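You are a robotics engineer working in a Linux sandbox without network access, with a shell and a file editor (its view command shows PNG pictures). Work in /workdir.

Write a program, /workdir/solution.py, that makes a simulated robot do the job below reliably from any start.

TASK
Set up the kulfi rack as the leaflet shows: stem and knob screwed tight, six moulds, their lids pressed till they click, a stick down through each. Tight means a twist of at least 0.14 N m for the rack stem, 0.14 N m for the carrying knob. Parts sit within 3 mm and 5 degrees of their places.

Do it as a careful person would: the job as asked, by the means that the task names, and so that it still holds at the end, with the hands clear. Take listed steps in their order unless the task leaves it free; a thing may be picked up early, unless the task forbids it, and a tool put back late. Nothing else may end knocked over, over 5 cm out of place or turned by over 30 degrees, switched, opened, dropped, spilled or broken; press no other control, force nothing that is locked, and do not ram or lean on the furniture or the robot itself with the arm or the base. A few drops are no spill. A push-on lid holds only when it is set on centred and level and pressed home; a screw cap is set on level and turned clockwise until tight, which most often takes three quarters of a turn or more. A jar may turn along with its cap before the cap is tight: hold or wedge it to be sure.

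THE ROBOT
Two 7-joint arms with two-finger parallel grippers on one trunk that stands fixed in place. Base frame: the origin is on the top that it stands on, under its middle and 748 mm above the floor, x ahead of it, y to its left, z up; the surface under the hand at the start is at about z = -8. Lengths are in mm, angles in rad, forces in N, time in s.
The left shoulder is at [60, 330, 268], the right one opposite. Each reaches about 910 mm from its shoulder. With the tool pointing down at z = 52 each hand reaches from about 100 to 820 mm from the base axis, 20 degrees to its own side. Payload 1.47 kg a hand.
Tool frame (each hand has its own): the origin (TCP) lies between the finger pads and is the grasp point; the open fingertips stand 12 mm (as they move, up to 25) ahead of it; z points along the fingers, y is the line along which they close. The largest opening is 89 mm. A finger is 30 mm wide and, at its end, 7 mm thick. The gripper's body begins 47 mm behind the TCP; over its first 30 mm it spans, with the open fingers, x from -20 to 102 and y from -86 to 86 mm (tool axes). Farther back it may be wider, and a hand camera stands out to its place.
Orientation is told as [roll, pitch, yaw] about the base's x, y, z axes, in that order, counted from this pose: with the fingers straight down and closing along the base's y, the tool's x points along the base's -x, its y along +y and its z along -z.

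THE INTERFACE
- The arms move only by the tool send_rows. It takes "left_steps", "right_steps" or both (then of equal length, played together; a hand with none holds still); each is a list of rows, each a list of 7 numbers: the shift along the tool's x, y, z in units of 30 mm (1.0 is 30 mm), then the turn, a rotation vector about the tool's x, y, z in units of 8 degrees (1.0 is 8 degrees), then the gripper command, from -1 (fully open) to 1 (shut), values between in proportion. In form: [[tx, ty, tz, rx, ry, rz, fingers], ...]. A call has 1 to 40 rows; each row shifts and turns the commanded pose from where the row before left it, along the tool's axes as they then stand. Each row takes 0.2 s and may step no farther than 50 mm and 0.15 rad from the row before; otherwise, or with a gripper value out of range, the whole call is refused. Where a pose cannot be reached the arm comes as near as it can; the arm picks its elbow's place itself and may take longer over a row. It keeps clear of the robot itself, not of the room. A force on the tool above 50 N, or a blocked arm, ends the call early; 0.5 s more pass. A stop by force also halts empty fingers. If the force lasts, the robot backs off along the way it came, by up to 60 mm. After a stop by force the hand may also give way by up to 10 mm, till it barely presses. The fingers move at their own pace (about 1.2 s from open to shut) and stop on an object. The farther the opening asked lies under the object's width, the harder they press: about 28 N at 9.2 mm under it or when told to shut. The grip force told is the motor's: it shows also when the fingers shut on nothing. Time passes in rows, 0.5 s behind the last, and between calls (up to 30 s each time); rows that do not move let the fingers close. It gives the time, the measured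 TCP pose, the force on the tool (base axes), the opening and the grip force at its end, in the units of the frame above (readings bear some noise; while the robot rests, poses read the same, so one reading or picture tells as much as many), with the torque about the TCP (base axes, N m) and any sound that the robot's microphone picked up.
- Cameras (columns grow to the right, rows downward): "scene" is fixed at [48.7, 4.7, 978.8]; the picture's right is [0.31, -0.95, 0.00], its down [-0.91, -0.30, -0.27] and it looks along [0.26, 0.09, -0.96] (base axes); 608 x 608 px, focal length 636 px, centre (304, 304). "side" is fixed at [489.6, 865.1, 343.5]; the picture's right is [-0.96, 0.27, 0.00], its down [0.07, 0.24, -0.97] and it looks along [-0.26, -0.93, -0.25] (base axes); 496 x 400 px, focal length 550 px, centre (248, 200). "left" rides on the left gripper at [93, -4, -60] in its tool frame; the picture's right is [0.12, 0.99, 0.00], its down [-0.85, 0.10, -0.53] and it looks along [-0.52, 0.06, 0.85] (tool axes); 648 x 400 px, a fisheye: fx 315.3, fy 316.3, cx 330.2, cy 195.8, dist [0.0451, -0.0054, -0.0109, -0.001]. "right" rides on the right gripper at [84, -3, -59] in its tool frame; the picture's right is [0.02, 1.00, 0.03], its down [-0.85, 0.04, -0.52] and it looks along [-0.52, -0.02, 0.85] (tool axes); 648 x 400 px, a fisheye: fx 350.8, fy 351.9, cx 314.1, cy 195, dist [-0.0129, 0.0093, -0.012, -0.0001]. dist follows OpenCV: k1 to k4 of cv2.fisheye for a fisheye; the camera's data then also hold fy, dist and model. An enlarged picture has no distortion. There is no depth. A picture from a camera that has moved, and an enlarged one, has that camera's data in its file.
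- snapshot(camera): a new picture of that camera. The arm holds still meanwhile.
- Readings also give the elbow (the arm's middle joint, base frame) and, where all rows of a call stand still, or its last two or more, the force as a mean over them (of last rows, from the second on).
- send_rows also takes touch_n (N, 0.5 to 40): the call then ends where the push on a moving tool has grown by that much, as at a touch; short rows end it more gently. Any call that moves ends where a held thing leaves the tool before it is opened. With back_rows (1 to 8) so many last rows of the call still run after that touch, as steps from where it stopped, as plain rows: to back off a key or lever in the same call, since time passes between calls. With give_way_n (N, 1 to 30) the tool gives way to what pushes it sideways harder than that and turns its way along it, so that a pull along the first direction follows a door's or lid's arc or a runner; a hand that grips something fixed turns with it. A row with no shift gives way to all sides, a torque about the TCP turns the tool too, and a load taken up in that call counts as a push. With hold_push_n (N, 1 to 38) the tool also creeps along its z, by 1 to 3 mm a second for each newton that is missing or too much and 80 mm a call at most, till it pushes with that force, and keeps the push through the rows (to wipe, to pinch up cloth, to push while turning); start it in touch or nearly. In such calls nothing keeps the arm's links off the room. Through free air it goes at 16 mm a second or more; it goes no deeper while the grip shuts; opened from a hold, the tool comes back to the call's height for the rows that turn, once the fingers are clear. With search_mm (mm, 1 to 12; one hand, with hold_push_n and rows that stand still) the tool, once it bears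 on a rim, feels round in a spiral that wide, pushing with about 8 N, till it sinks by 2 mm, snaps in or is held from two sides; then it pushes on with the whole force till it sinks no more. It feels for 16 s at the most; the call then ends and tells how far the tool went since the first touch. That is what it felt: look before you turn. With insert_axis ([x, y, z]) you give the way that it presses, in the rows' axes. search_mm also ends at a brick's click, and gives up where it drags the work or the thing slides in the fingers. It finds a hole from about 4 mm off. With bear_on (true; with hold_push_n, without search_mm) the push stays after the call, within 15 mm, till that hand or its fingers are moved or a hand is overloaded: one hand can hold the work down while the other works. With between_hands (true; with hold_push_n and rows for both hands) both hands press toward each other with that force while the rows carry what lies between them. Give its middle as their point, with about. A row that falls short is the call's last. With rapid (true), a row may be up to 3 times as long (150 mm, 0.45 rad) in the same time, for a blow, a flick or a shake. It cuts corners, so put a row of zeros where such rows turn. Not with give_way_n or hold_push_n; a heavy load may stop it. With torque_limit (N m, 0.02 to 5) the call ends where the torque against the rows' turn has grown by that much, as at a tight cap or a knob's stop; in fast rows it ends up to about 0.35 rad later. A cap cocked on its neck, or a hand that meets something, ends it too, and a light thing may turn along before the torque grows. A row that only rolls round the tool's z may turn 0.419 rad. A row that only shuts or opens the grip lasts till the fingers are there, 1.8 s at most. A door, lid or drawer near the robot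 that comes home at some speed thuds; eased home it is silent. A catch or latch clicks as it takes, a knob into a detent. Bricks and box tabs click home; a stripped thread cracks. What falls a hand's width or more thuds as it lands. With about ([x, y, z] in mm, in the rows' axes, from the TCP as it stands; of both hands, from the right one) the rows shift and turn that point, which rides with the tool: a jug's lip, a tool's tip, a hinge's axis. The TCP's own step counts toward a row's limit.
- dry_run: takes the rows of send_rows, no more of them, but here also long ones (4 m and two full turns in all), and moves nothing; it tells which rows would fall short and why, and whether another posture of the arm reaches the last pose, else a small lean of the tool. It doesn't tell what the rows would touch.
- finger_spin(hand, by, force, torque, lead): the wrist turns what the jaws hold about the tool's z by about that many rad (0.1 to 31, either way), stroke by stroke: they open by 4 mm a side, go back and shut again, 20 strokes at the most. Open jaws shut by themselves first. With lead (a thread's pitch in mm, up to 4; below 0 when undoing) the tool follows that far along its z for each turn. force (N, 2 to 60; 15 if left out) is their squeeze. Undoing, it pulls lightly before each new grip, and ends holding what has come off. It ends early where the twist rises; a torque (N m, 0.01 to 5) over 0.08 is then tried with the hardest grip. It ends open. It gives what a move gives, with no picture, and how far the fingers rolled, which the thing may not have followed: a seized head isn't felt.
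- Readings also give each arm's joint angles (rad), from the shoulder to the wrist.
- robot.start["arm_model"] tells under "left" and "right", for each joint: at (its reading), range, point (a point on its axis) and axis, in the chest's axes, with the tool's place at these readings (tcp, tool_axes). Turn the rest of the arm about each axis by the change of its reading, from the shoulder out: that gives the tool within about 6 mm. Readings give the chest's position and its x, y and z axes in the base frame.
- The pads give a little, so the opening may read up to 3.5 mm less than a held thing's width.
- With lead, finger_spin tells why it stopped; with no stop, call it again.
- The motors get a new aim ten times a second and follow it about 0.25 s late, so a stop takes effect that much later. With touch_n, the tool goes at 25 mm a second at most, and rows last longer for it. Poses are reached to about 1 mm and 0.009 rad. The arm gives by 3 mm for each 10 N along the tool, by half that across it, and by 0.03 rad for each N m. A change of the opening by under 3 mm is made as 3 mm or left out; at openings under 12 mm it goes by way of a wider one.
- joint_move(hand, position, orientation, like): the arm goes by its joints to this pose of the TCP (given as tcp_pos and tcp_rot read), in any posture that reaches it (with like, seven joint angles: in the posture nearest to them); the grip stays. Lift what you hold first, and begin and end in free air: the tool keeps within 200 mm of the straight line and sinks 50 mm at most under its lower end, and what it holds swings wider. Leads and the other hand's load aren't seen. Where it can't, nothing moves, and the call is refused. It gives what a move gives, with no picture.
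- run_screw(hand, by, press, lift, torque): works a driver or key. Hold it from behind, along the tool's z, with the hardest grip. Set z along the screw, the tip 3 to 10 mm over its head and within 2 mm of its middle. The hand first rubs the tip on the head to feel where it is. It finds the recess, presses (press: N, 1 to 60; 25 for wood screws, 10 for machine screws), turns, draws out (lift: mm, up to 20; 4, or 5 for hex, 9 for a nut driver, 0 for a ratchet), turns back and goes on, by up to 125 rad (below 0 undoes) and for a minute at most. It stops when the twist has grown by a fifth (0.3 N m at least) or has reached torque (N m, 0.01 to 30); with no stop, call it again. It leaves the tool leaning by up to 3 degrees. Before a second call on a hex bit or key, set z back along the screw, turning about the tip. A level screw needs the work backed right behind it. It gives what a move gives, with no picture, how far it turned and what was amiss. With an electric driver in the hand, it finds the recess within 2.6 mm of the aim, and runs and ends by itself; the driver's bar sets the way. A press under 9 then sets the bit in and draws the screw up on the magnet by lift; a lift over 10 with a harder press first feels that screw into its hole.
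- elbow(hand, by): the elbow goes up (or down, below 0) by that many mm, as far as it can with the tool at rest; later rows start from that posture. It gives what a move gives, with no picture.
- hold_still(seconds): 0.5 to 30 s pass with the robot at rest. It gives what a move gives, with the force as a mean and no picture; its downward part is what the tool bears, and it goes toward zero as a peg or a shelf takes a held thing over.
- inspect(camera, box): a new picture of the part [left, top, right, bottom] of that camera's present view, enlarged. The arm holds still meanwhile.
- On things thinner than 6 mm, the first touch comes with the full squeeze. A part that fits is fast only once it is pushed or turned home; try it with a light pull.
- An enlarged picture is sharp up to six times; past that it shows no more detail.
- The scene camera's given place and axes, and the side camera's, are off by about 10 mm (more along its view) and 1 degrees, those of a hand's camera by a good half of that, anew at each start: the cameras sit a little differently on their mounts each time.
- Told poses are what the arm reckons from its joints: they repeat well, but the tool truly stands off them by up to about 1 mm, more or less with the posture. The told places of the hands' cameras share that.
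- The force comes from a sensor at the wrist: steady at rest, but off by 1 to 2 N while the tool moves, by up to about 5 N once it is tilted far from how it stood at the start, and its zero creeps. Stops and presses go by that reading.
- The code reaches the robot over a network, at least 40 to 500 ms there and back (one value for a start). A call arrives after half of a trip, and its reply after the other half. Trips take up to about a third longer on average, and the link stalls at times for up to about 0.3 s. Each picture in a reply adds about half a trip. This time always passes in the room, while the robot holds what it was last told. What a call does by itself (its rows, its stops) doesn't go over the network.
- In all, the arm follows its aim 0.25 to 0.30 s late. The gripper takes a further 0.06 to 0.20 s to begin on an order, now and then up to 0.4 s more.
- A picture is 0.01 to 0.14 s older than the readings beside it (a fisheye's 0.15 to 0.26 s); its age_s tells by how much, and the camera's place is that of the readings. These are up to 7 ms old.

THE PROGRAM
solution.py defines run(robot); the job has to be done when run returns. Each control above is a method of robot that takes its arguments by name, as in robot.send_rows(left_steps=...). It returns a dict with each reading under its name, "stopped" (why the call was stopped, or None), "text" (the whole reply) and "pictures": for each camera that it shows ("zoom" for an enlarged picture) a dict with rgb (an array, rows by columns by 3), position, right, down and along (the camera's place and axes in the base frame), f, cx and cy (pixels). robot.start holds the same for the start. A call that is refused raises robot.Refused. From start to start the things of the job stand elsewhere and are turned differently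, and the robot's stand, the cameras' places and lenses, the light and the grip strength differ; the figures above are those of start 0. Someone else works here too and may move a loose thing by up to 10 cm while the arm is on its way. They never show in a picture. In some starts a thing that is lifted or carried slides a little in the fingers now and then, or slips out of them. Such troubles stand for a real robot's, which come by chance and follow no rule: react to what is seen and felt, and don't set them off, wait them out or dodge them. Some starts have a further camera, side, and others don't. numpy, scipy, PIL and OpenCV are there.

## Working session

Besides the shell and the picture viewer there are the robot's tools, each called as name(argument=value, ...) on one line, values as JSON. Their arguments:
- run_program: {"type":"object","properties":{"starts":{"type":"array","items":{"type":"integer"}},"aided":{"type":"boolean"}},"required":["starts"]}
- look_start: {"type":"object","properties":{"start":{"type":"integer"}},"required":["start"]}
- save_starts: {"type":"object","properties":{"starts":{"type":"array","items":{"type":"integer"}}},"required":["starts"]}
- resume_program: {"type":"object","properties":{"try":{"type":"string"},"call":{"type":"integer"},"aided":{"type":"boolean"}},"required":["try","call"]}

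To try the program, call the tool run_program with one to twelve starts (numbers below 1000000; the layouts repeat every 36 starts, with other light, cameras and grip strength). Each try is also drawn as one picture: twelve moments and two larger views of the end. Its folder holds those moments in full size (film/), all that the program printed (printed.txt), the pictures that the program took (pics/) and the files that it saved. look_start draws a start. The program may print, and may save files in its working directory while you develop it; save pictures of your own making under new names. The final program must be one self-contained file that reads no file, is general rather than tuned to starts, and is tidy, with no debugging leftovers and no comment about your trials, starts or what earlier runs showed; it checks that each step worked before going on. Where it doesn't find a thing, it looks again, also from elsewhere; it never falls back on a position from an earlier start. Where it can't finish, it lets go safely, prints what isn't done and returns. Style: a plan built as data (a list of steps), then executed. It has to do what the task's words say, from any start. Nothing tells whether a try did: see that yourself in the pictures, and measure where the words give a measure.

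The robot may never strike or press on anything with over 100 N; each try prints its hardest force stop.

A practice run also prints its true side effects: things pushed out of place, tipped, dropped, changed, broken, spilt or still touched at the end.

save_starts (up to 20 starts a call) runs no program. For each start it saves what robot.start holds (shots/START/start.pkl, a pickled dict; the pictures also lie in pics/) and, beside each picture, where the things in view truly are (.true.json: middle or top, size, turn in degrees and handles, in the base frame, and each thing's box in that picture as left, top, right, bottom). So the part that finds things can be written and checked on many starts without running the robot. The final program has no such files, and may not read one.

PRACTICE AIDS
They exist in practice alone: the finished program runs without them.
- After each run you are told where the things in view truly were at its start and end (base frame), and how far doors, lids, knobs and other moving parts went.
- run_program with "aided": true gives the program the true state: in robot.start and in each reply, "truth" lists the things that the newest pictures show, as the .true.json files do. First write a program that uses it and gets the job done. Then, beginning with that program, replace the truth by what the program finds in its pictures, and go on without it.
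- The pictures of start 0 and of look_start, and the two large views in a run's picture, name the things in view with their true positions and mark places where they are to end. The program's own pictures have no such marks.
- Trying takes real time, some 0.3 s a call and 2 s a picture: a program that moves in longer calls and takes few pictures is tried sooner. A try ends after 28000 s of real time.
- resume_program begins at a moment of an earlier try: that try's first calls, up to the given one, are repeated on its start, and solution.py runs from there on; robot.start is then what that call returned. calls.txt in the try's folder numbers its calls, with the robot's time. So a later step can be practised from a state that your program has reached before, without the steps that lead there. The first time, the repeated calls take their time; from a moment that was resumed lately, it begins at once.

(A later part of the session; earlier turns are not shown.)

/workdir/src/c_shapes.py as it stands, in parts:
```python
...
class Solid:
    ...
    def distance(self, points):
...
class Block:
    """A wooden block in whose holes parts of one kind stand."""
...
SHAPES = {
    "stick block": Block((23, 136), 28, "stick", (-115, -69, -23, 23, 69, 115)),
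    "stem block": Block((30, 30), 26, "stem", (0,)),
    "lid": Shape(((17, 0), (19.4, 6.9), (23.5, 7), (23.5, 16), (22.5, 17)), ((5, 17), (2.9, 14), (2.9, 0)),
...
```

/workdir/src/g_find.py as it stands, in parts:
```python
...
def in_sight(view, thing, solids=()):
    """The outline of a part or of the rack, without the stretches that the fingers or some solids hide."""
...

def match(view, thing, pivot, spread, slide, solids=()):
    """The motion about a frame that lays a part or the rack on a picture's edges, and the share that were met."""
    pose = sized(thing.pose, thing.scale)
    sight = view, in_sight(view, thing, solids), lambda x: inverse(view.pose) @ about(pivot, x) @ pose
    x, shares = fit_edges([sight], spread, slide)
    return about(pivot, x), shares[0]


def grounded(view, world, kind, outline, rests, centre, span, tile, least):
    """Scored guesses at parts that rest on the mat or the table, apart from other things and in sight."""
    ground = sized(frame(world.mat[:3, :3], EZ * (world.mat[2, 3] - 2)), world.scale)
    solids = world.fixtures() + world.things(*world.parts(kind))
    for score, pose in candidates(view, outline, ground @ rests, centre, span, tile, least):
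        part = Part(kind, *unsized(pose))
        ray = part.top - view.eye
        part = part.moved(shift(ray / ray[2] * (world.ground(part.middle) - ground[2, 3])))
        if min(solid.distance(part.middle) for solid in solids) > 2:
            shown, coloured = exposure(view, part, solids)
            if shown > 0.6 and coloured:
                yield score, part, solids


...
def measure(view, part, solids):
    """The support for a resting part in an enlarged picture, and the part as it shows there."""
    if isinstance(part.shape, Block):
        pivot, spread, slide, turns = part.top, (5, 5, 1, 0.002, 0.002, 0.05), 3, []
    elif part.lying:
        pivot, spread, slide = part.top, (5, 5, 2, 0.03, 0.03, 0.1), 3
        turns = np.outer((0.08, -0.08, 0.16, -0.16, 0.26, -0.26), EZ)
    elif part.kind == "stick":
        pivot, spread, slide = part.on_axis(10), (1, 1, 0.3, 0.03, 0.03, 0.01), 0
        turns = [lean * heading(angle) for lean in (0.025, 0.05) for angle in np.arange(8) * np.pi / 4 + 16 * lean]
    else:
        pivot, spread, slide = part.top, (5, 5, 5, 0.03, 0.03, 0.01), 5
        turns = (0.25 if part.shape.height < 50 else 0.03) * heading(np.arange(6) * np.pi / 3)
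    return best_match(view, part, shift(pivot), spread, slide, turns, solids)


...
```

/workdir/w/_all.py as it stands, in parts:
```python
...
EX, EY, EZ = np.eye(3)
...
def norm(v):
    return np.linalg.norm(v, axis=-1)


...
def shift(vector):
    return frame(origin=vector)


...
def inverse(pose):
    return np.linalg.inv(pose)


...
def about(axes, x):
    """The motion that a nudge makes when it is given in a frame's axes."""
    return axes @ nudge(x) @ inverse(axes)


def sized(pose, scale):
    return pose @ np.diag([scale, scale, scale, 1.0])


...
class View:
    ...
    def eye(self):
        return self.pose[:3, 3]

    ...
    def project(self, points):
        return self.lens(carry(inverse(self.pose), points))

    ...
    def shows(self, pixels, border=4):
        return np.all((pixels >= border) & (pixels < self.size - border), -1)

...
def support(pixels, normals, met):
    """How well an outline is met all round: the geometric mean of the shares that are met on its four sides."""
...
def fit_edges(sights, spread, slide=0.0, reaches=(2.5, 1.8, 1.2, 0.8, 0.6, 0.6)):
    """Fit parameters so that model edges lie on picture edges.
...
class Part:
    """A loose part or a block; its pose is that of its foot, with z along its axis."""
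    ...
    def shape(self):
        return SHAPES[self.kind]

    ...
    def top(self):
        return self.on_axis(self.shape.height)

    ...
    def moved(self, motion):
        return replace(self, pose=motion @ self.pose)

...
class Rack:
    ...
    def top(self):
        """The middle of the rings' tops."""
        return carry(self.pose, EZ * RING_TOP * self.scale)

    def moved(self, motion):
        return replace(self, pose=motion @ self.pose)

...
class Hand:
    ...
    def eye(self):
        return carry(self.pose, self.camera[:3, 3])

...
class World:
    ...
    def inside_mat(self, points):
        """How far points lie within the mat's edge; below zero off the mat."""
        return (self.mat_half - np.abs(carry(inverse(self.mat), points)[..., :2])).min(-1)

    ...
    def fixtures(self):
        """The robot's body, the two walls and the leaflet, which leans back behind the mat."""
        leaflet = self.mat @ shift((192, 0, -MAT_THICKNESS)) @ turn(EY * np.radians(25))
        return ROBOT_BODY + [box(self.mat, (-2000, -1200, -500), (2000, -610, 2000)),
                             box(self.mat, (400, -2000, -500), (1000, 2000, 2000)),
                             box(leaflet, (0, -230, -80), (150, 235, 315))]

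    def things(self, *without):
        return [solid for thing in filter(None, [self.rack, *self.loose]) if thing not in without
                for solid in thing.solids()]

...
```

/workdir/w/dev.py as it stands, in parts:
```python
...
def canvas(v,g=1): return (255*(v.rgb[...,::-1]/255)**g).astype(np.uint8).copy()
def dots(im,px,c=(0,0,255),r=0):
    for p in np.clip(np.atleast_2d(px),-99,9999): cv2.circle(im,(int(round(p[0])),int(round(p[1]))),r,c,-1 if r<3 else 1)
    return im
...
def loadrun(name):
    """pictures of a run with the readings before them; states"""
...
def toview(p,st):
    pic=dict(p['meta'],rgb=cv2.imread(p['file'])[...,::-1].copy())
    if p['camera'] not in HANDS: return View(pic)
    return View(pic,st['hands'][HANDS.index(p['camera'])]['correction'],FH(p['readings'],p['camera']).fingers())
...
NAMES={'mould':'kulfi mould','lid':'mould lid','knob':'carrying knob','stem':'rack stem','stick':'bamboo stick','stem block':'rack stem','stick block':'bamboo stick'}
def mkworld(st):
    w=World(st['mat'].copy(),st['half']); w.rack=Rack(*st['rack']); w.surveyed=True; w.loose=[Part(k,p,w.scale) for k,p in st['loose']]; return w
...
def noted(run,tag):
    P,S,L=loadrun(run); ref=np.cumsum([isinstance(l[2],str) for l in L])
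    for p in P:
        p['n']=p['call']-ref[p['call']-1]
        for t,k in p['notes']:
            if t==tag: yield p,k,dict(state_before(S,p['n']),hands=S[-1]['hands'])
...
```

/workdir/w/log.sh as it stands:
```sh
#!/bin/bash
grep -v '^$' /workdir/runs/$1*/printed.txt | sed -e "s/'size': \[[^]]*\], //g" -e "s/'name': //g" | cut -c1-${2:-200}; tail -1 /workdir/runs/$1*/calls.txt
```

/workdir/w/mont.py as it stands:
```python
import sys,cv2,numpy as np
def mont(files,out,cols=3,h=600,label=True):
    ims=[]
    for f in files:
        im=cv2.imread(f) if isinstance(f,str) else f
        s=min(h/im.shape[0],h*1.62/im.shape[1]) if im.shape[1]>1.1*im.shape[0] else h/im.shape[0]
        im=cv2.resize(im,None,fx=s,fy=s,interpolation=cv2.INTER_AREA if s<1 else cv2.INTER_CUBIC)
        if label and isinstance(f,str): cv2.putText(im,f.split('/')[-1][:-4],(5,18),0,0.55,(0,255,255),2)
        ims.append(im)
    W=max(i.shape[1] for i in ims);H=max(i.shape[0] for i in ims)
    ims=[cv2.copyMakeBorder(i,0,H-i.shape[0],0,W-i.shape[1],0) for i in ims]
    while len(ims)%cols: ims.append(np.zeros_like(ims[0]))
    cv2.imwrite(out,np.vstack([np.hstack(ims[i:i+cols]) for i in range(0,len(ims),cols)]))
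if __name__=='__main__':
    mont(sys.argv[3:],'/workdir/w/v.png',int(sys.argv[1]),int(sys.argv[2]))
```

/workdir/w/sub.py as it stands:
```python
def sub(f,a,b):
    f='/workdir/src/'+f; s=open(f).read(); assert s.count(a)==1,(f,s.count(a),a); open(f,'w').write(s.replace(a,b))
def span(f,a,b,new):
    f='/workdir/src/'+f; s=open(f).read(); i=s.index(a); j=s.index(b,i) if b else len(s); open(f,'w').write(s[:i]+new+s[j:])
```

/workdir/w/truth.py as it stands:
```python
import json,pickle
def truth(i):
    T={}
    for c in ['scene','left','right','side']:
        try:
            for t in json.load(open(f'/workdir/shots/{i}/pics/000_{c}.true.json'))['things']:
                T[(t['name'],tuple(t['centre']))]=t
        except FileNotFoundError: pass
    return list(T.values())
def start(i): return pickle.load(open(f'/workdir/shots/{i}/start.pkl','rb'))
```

View /workdir/w/v.png

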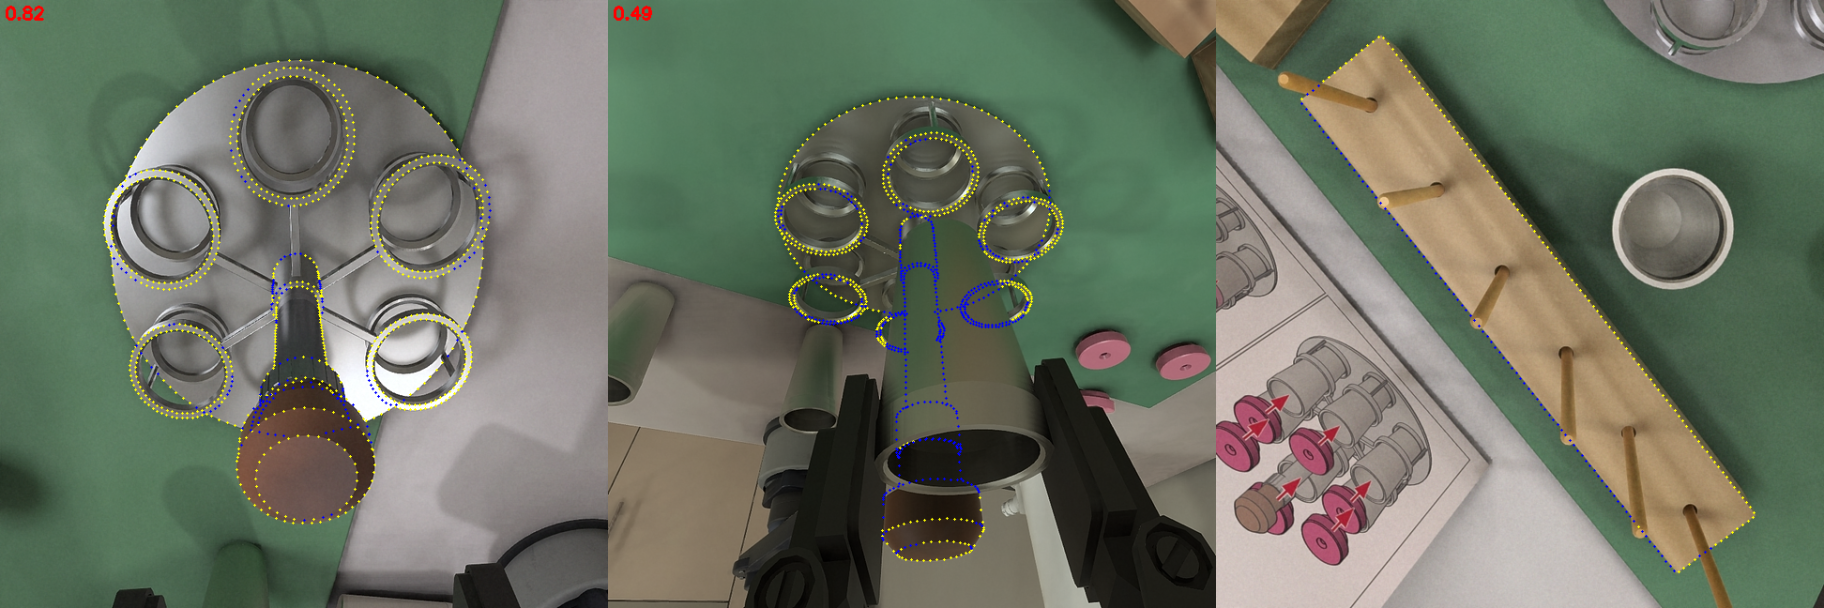

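```bash
cd /workdir/w && python - <<'E'
from sub import *
span('g_find.py','def match(','def grounded(','''def match(view, thing, pivot, spread, slide, solids=()):
    """The motion about a frame that lays a part or the rack on a picture's edges, and its support.

    The spread is that of a nudge, and then perhaps that of the shares by which its width and length may be off.
    """
    pose = sized(thing.pose, thing.scale)

    def local(x):
        return inverse(view.pose) @ about(pivot, x) @ pose @ np.diag(1 + np.r_[x[6:], np.zeros(4)][:4])

    x, shares = fit_edges([(view, in_sight(view, thing, solids), local)], spread, slide)
    return about(pivot, x), shares[0]


''')
E
cat > t12.py <<'E'
from dev import *
for run in sorted(glob.glob('/workdir/runs/01[79]*')):
    run=run.split('/')[-1]; out=run
    for kind in ('stick block','stem block'):
        c=[x for x in noted(run,'examine') if x[1]['part'][0]==kind and x[1]['share']>0.28]
        if not c: continue
        p,k,st=c[0] if run=='019_start0' else max(c,key=lambda x:x[1]['share']); v=toview(p,st); b=Part(kind,k['seen'],st['rack'][1]); pose=sized(b.pose,b.scale); pv=shift(b.top)
        x,sh=fit_edges([(v,in_sight(v,b),lambda x: inverse(v.pose)@about(pv,x)@pose@np.diag([*(1+x[6:]),1,1]))],(5,5,0.01,0.002,0.002,0.05,0.05,0.02),3)
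        b=b.moved(about(pv,x)); T=[t for t in p['truth'] if t['name']==NAMES[kind]]
        z0=T[0]['foot_top_z'][0]-4*b.scale if T else np.nan
        out+=' | s%.3f %.2f->%.2f w %.1f l %.1f top %.1f d%.0f'%(b.scale,k['share'],sh[0],*(2*np.array(b.shape.half)*(1+x[6:])),(b.top[2]-z0)/b.scale,v.eye[2]-b.top[2])
    print(out)
E
python t12.py
```

```text
017_start11 | s0.924 0.80->0.88 w 45.5 l 272.2 top 26.5 d323 | s0.924 0.80->0.80 w 59.9 l 59.8 top 25.1 d325
017_start15 | s0.988 0.48->0.48 w 45.7 l 272.0 top 27.5 d321 | s0.988 0.80->0.80 w 60.0 l 59.8 top 25.9 d323
017_start18 | s0.986 0.75->0.91 w 45.4 l 272.2 top 27.9 d321 | s0.986 0.82->0.82 w 60.0 l 59.8 top 25.8 d323
017_start21 | s0.944 0.47->0.44 w 45.6 l 272.0 top 26.1 d323 | s0.944 0.92->0.92 w 60.0 l 59.8 top 24.6 d325
017_start23 | s1.056 0.87->0.89 w 45.6 l 272.3 top 28.3 d319 | s1.056 0.82->0.82 w 60.2 l 59.8 top 27.1 d321
017_start26 | s0.941 0.74->0.89 w 45.4 l 272.2 top 27.7 d323 | s0.941 0.78->0.78 w 60.0 l 59.8 top 25.7 d324
017_start27 | s0.948 0.88->0.89 w 45.6 l 272.1 top 26.9 d323 | s0.948 0.83->0.83 w 59.8 l 59.9 top 25.3 d324
017_start30 | s0.975 0.90->0.91 w 45.6 l 272.2 top 29.2 d321 | s0.975 0.83->0.85 w 60.0 l 59.8 top 26.8 d324
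017_start32 | s0.944 0.88->0.88 w 45.6 l 272.2 top 26.3 d322 | s0.944 0.78->0.78 w 59.9 l 59.9 top 24.3 d324
017_start33 | s0.980 0.85->0.87 w 45.6 l 272.0 top 27.0 d321 | s0.980 0.86->0.84 w 59.9 l 59.9 top 24.8 d324
017_start4 | s1.071 0.74->0.84 w 45.5 l 272.5 top 28.4 d319 | s1.071 0.89->0.87 w 59.9 l 59.8 top 26.5 d321
017_start7 | s0.960 0.85->0.89 w 45.5 l 272.1 top 28.6 d322 | s0.960 0.78->0.82 w 60.0 l 59.8 top 26.7 d324
019_start0 | s0.966 0.30->0.86 w 45.4 l 272.1 top 26.5 d323 | s0.966 0.70->0.90 w 59.9 l 59.9 top 24.4 d324
019_start1 | s1.006 0.89->0.91 w 45.7 l 272.2 top 27.2 d321 | s1.006 0.89->0.89 w 60.0 l 59.8 top 24.9 d323
019_start11 | s0.925 0.86->0.90 w 45.5 l 272.3 top 26.1 d324 | s0.925 0.80->0.80 w 60.0 l 59.8 top 24.7 d325
019_start15 | s0.990 0.91->0.91 w 45.6 l 272.3 top 27.5 d322 | s0.990 0.80->0.80 w 60.0 l 59.8 top 25.4 d323
019_start18 | s0.986 0.75->0.89 w 45.4 l 272.2 top 28.1 d321 | s0.986 0.80->0.80 w 60.0 l 59.8 top 26.0 d323
019_start2 | s0.960 0.81->0.85 w 45.5 l 272.1 top 27.5 d323 | s0.960 0.90->0.89 w 59.9 l 59.8 top 25.3 d324
019_start26 | s0.942 0.75->0.87 w 45.4 l 272.2 top 28.0 d323 | s0.942 0.82->0.82 w 60.0 l 59.8 top 26.1 d324
019_start3 | s0.953 0.90->0.91 w 45.6 l 272.1 top 26.6 d322 | s0.953 0.97->0.97 w 60.0 l 59.9 top 24.4 d324
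019_start30 | s0.976 0.90->0.91 w 45.7 l 272.2 top 28.8 d321 | s0.976 0.85->0.85 w 60.0 l 59.8 top 26.4 d324
019_start32 | s0.946 0.88->0.88 w 45.6 l 272.2 top 26.3 d322 | s0.946 0.78->0.77 w 59.8 l 59.8 top 24.3 d324
019_start4 | s1.072 0.70->0.86 w 45.4 l 272.4 top 27.2 d319 | s1.072 0.83->0.83 w 59.9 l 59.8 top 25.2 d322
019_start7 | s0.961 0.89->0.87 w 45.6 l 272.1 top 28.4 d322 | s0.961 0.82->0.84 w 59.9 l 59.8 top 26.2 d324
```

```bash
cd /workdir/w && python - <<'E'
from sub import *
span('g_find.py','def match(','def grounded(','''def match(view, thing, pivot, spread, slide, solids=()):
    """The motion about a frame that lays a part or the rack on a picture's edges, and its support."""
    pose = sized(thing.pose, thing.scale)
    sight = view, in_sight(view, thing, solids), lambda x: inverse(view.pose) @ about(pivot, x) @ pose
    x, shares = fit_edges([sight], spread, slide)
    return about(pivot, x), shares[0]


''')
sub('c_shapes.py','Block((23, 136), 28,','Block((22.8, 136), 27.5,')
sub('c_shapes.py','Block((30, 30), 26,','Block((30, 30), 25.5,')
sub('g_find.py','(5, 5, 1, 0.002, 0.002, 0.05)','(5, 5, 2, 0.002, 0.002, 0.05)')
E
python - <<'E'
from dev import *
ims=[]
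for i in (4,7,18,26,30):
    P,S,L=loadrun('019_start%d'%i); w=mkworld(S[-1]); im=np.full((520,520,3),230,np.uint8)
    g=np.stack(np.meshgrid(np.arange(520),np.arange(520)),-1); X=np.stack([650-g[...,1]*1.5,560-g[...,0]*1.5,0*g[...,0]],-1)
    im[w.inside_mat(X)>0]=(170,220,170)
    for z,c in ((250,(230,200,200)),(100,(200,160,160)),(w.mat[2,3]+5,(110,110,110))):
        d=np.min([s.distance(X+z*EZ) for s in w.fixtures()+w.things()],0); im[d<0]=c
    for p in w.loose:
        if p.kind=='mould' and p.lying: dots(im,[(560-p.top[1])/1.5,(650-p.top[0])/1.5],(0,0,255),5)
    cv2.putText(im,str(i),(5,20),0,0.7,(0,0,255),2); ims.append(im)
mont(ims,'v.png',3,520)
E
for i in 4 26 30; do echo $i; ./log.sh 019_start$i 130 | sed -n '1,/find the parts\]/p' | grep -E "^survey|tilt (8|9)" | awk '/^survey/{n++; s=$0; next} {print n, s; print}' | tail -12; done
```

```text
4
25 survey [100.2 262.6  22. ] 5.37306134850102 True right ['mould']
   examine mould [ 39.1 159.7  15.1] tilt 85.1 moved [ 1.6  1.3 -0.3] share 0.06
26 survey [123.8  84.2  22. ] 5.37306134850102 True right ['mould']
   examine mould [ 42.1 124.9  15.3] tilt 85.0 moved [1.6 2.1 0. ] share 0.08
29 survey [427.4 305.9  22. ] 5.37306134850102 True right ['mould']
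   examine mould [277.2 274.9  23.5] tilt 85.0 moved [-1.3  0.8  0.2] share 0.19
30 survey [258.8 283.6  22. ] 5.37306134850102 True right ['mould']
   examine mould [230.5 388.6  15.5] tilt 85.0 moved [-3.5 -0.6  0.2] share 0.09
30 survey [258.8 283.6  22. ] 5.37306134850102 True right ['mould']
   examine mould [228.8 391.1  15.3] tilt 85.1 moved [ 0.7  0.5 -0. ] share 0.04
30 survey [258.8 283.6  22. ] 5.37306134850102 True right ['mould']
   examine mould [395.2 294.4  23.2] tilt 85.1 moved [-1.4 -1.6 -0.2] share 0.10
26
39 survey [138.3   9.6  19.9] 0.8807427837550783 True left ['mould']
   examine mould [60.1 46.4 10.6] tilt 85.0 moved [ 1.  -1.9  0. ] share 0.18
41 survey [353.9 339.3  19.9] 0.8807427837550783 True left ['mould']
   examine mould [458.5 278.4  17.6] tilt 84.5 moved [ 3.2  3.4 -0.7] share 0.10
41 survey [353.9 339.3  19.9] 0.8807427837550783 True left ['mould']
   examine mould [433.6 271.5  18.7] tilt 85.1 moved [-0.8  0.5  0. ] share 0.18
44 survey [492.9 134.4  19.9] 0.8807427837550783 True left ['mould']
   examine mould [336.4 169.8  19.1] tilt 85.1 moved [-0.9 -2.6  0.4] share 0.11
50 survey [ 25.5 250.8  19.9] None True left ['mould']
   examine mould [139.3  27.4  10.6] tilt 85.0 moved [-0.8  0.1 -0.1] share 0.10
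52 survey [-16.1  -5.8  19.9] None True left ['mould']
   examine mould [202.8  48.8  11.1] tilt 85.4 moved [ 0.6 -1.   0.2] share 0.24
30
32 survey [497.6   4.4  19.1] 5.02134390511806 True right ['mould']
   examine mould [394.3  61.6  18.5] tilt 85.0 moved [0.6 0.3 0. ] share 0.08
32 survey [497.6   4.4  19.1] 5.02134390511806 True right ['mould']
   examine mould [381.3  53.4  18.6] tilt 85.1 moved [0.8 0.5 0. ] share 0.06
38 survey [175.5  76.5  19.1] 0.8213439051180598 True left ['mould']
   examine mould [ 38.2 100.8  11.1] tilt 85.2 moved [-2.5 -1.3  0.4] share 0.15
41 survey [371.  217.2  19.1] 0.8213439051180598 True left ['mould']
   examine mould [294.6 222.3  18.6] tilt 85.1 moved [ 0.8 -3.   0.1] share 0.06
42 survey [536.9 180.1  19.1] 0.8213439051180598 True left ['mould']
   examine mould [366.6 231.3  18.5] tilt 85.1 moved [ 0.1  0.  -0. ] share 0.19
43 survey [331.7  41.6  19.1] 0.8213439051180598 True left ['mould']
   examine mould [ 408.3 -105.2   18.3] tilt 85.2 moved [-0.6  2.4 -0.4] share 0.06
```

View /workdir/w/v.png

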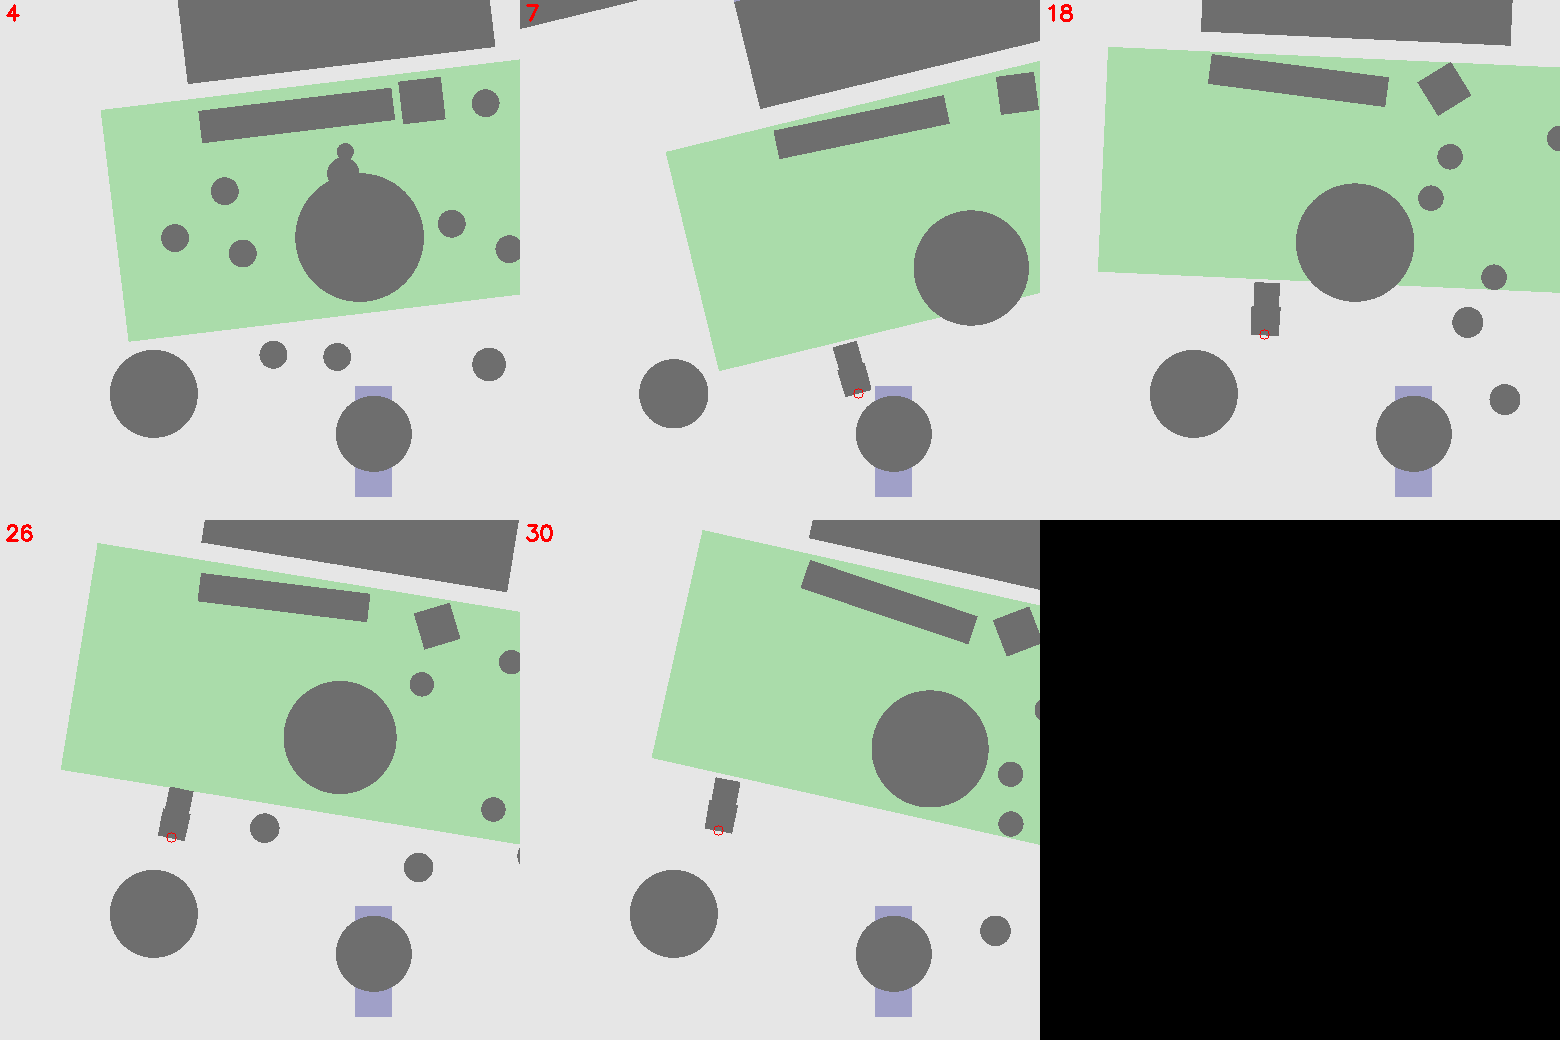

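```bash
cd /workdir/w && ./log.sh 019_start4 130 | grep -B2 "find the parts\]" ; cat > t13.py <<'E'
from dev import *
ims=[]
for run,c in (('019_start4',(545,304,15)),('019_start26',(220,359,9)),('019_start30',(222,254,10))):
    P,S,L=loadrun(run); st=[s for s in S if s['tag']=='find the parts'][0]; got=[]
    for p in P:
        if p['zoom'] or p['camera']=='scene' or p['call']>st['call']: continue
        v=toview(p,st); px=v.project(np.array(c,float))
        if v.shows(px,40): got.append((norm(v.eye-c),p,v,px))
    got.sort(key=lambda g:g[0])
    for d,p,v,px in got[:7]:
        im=cv2.getRectSubPix(canvas(v),(120,120),tuple(map(float,px))); im=cv2.resize(im,(240,240),interpolation=cv2.INTER_CUBIC); cv2.putText(im,'%d d%.0f'%(p['call'],d),(5,20),0,0.6,(0,0,255),2); ims.append(im)
mont(ims,'v.png',7,240)
E
python t13.py
```

```text
survey [451.  127.4  22. ] 5.37306134850102 True right ['mould']
   examine mould [390.7  46.1  44.3] tilt 179.5 moved [-1.4 -0.9 -0.3] share 0.66
== [find the parts] call 174 sim 376 real 729 cpu 195
```

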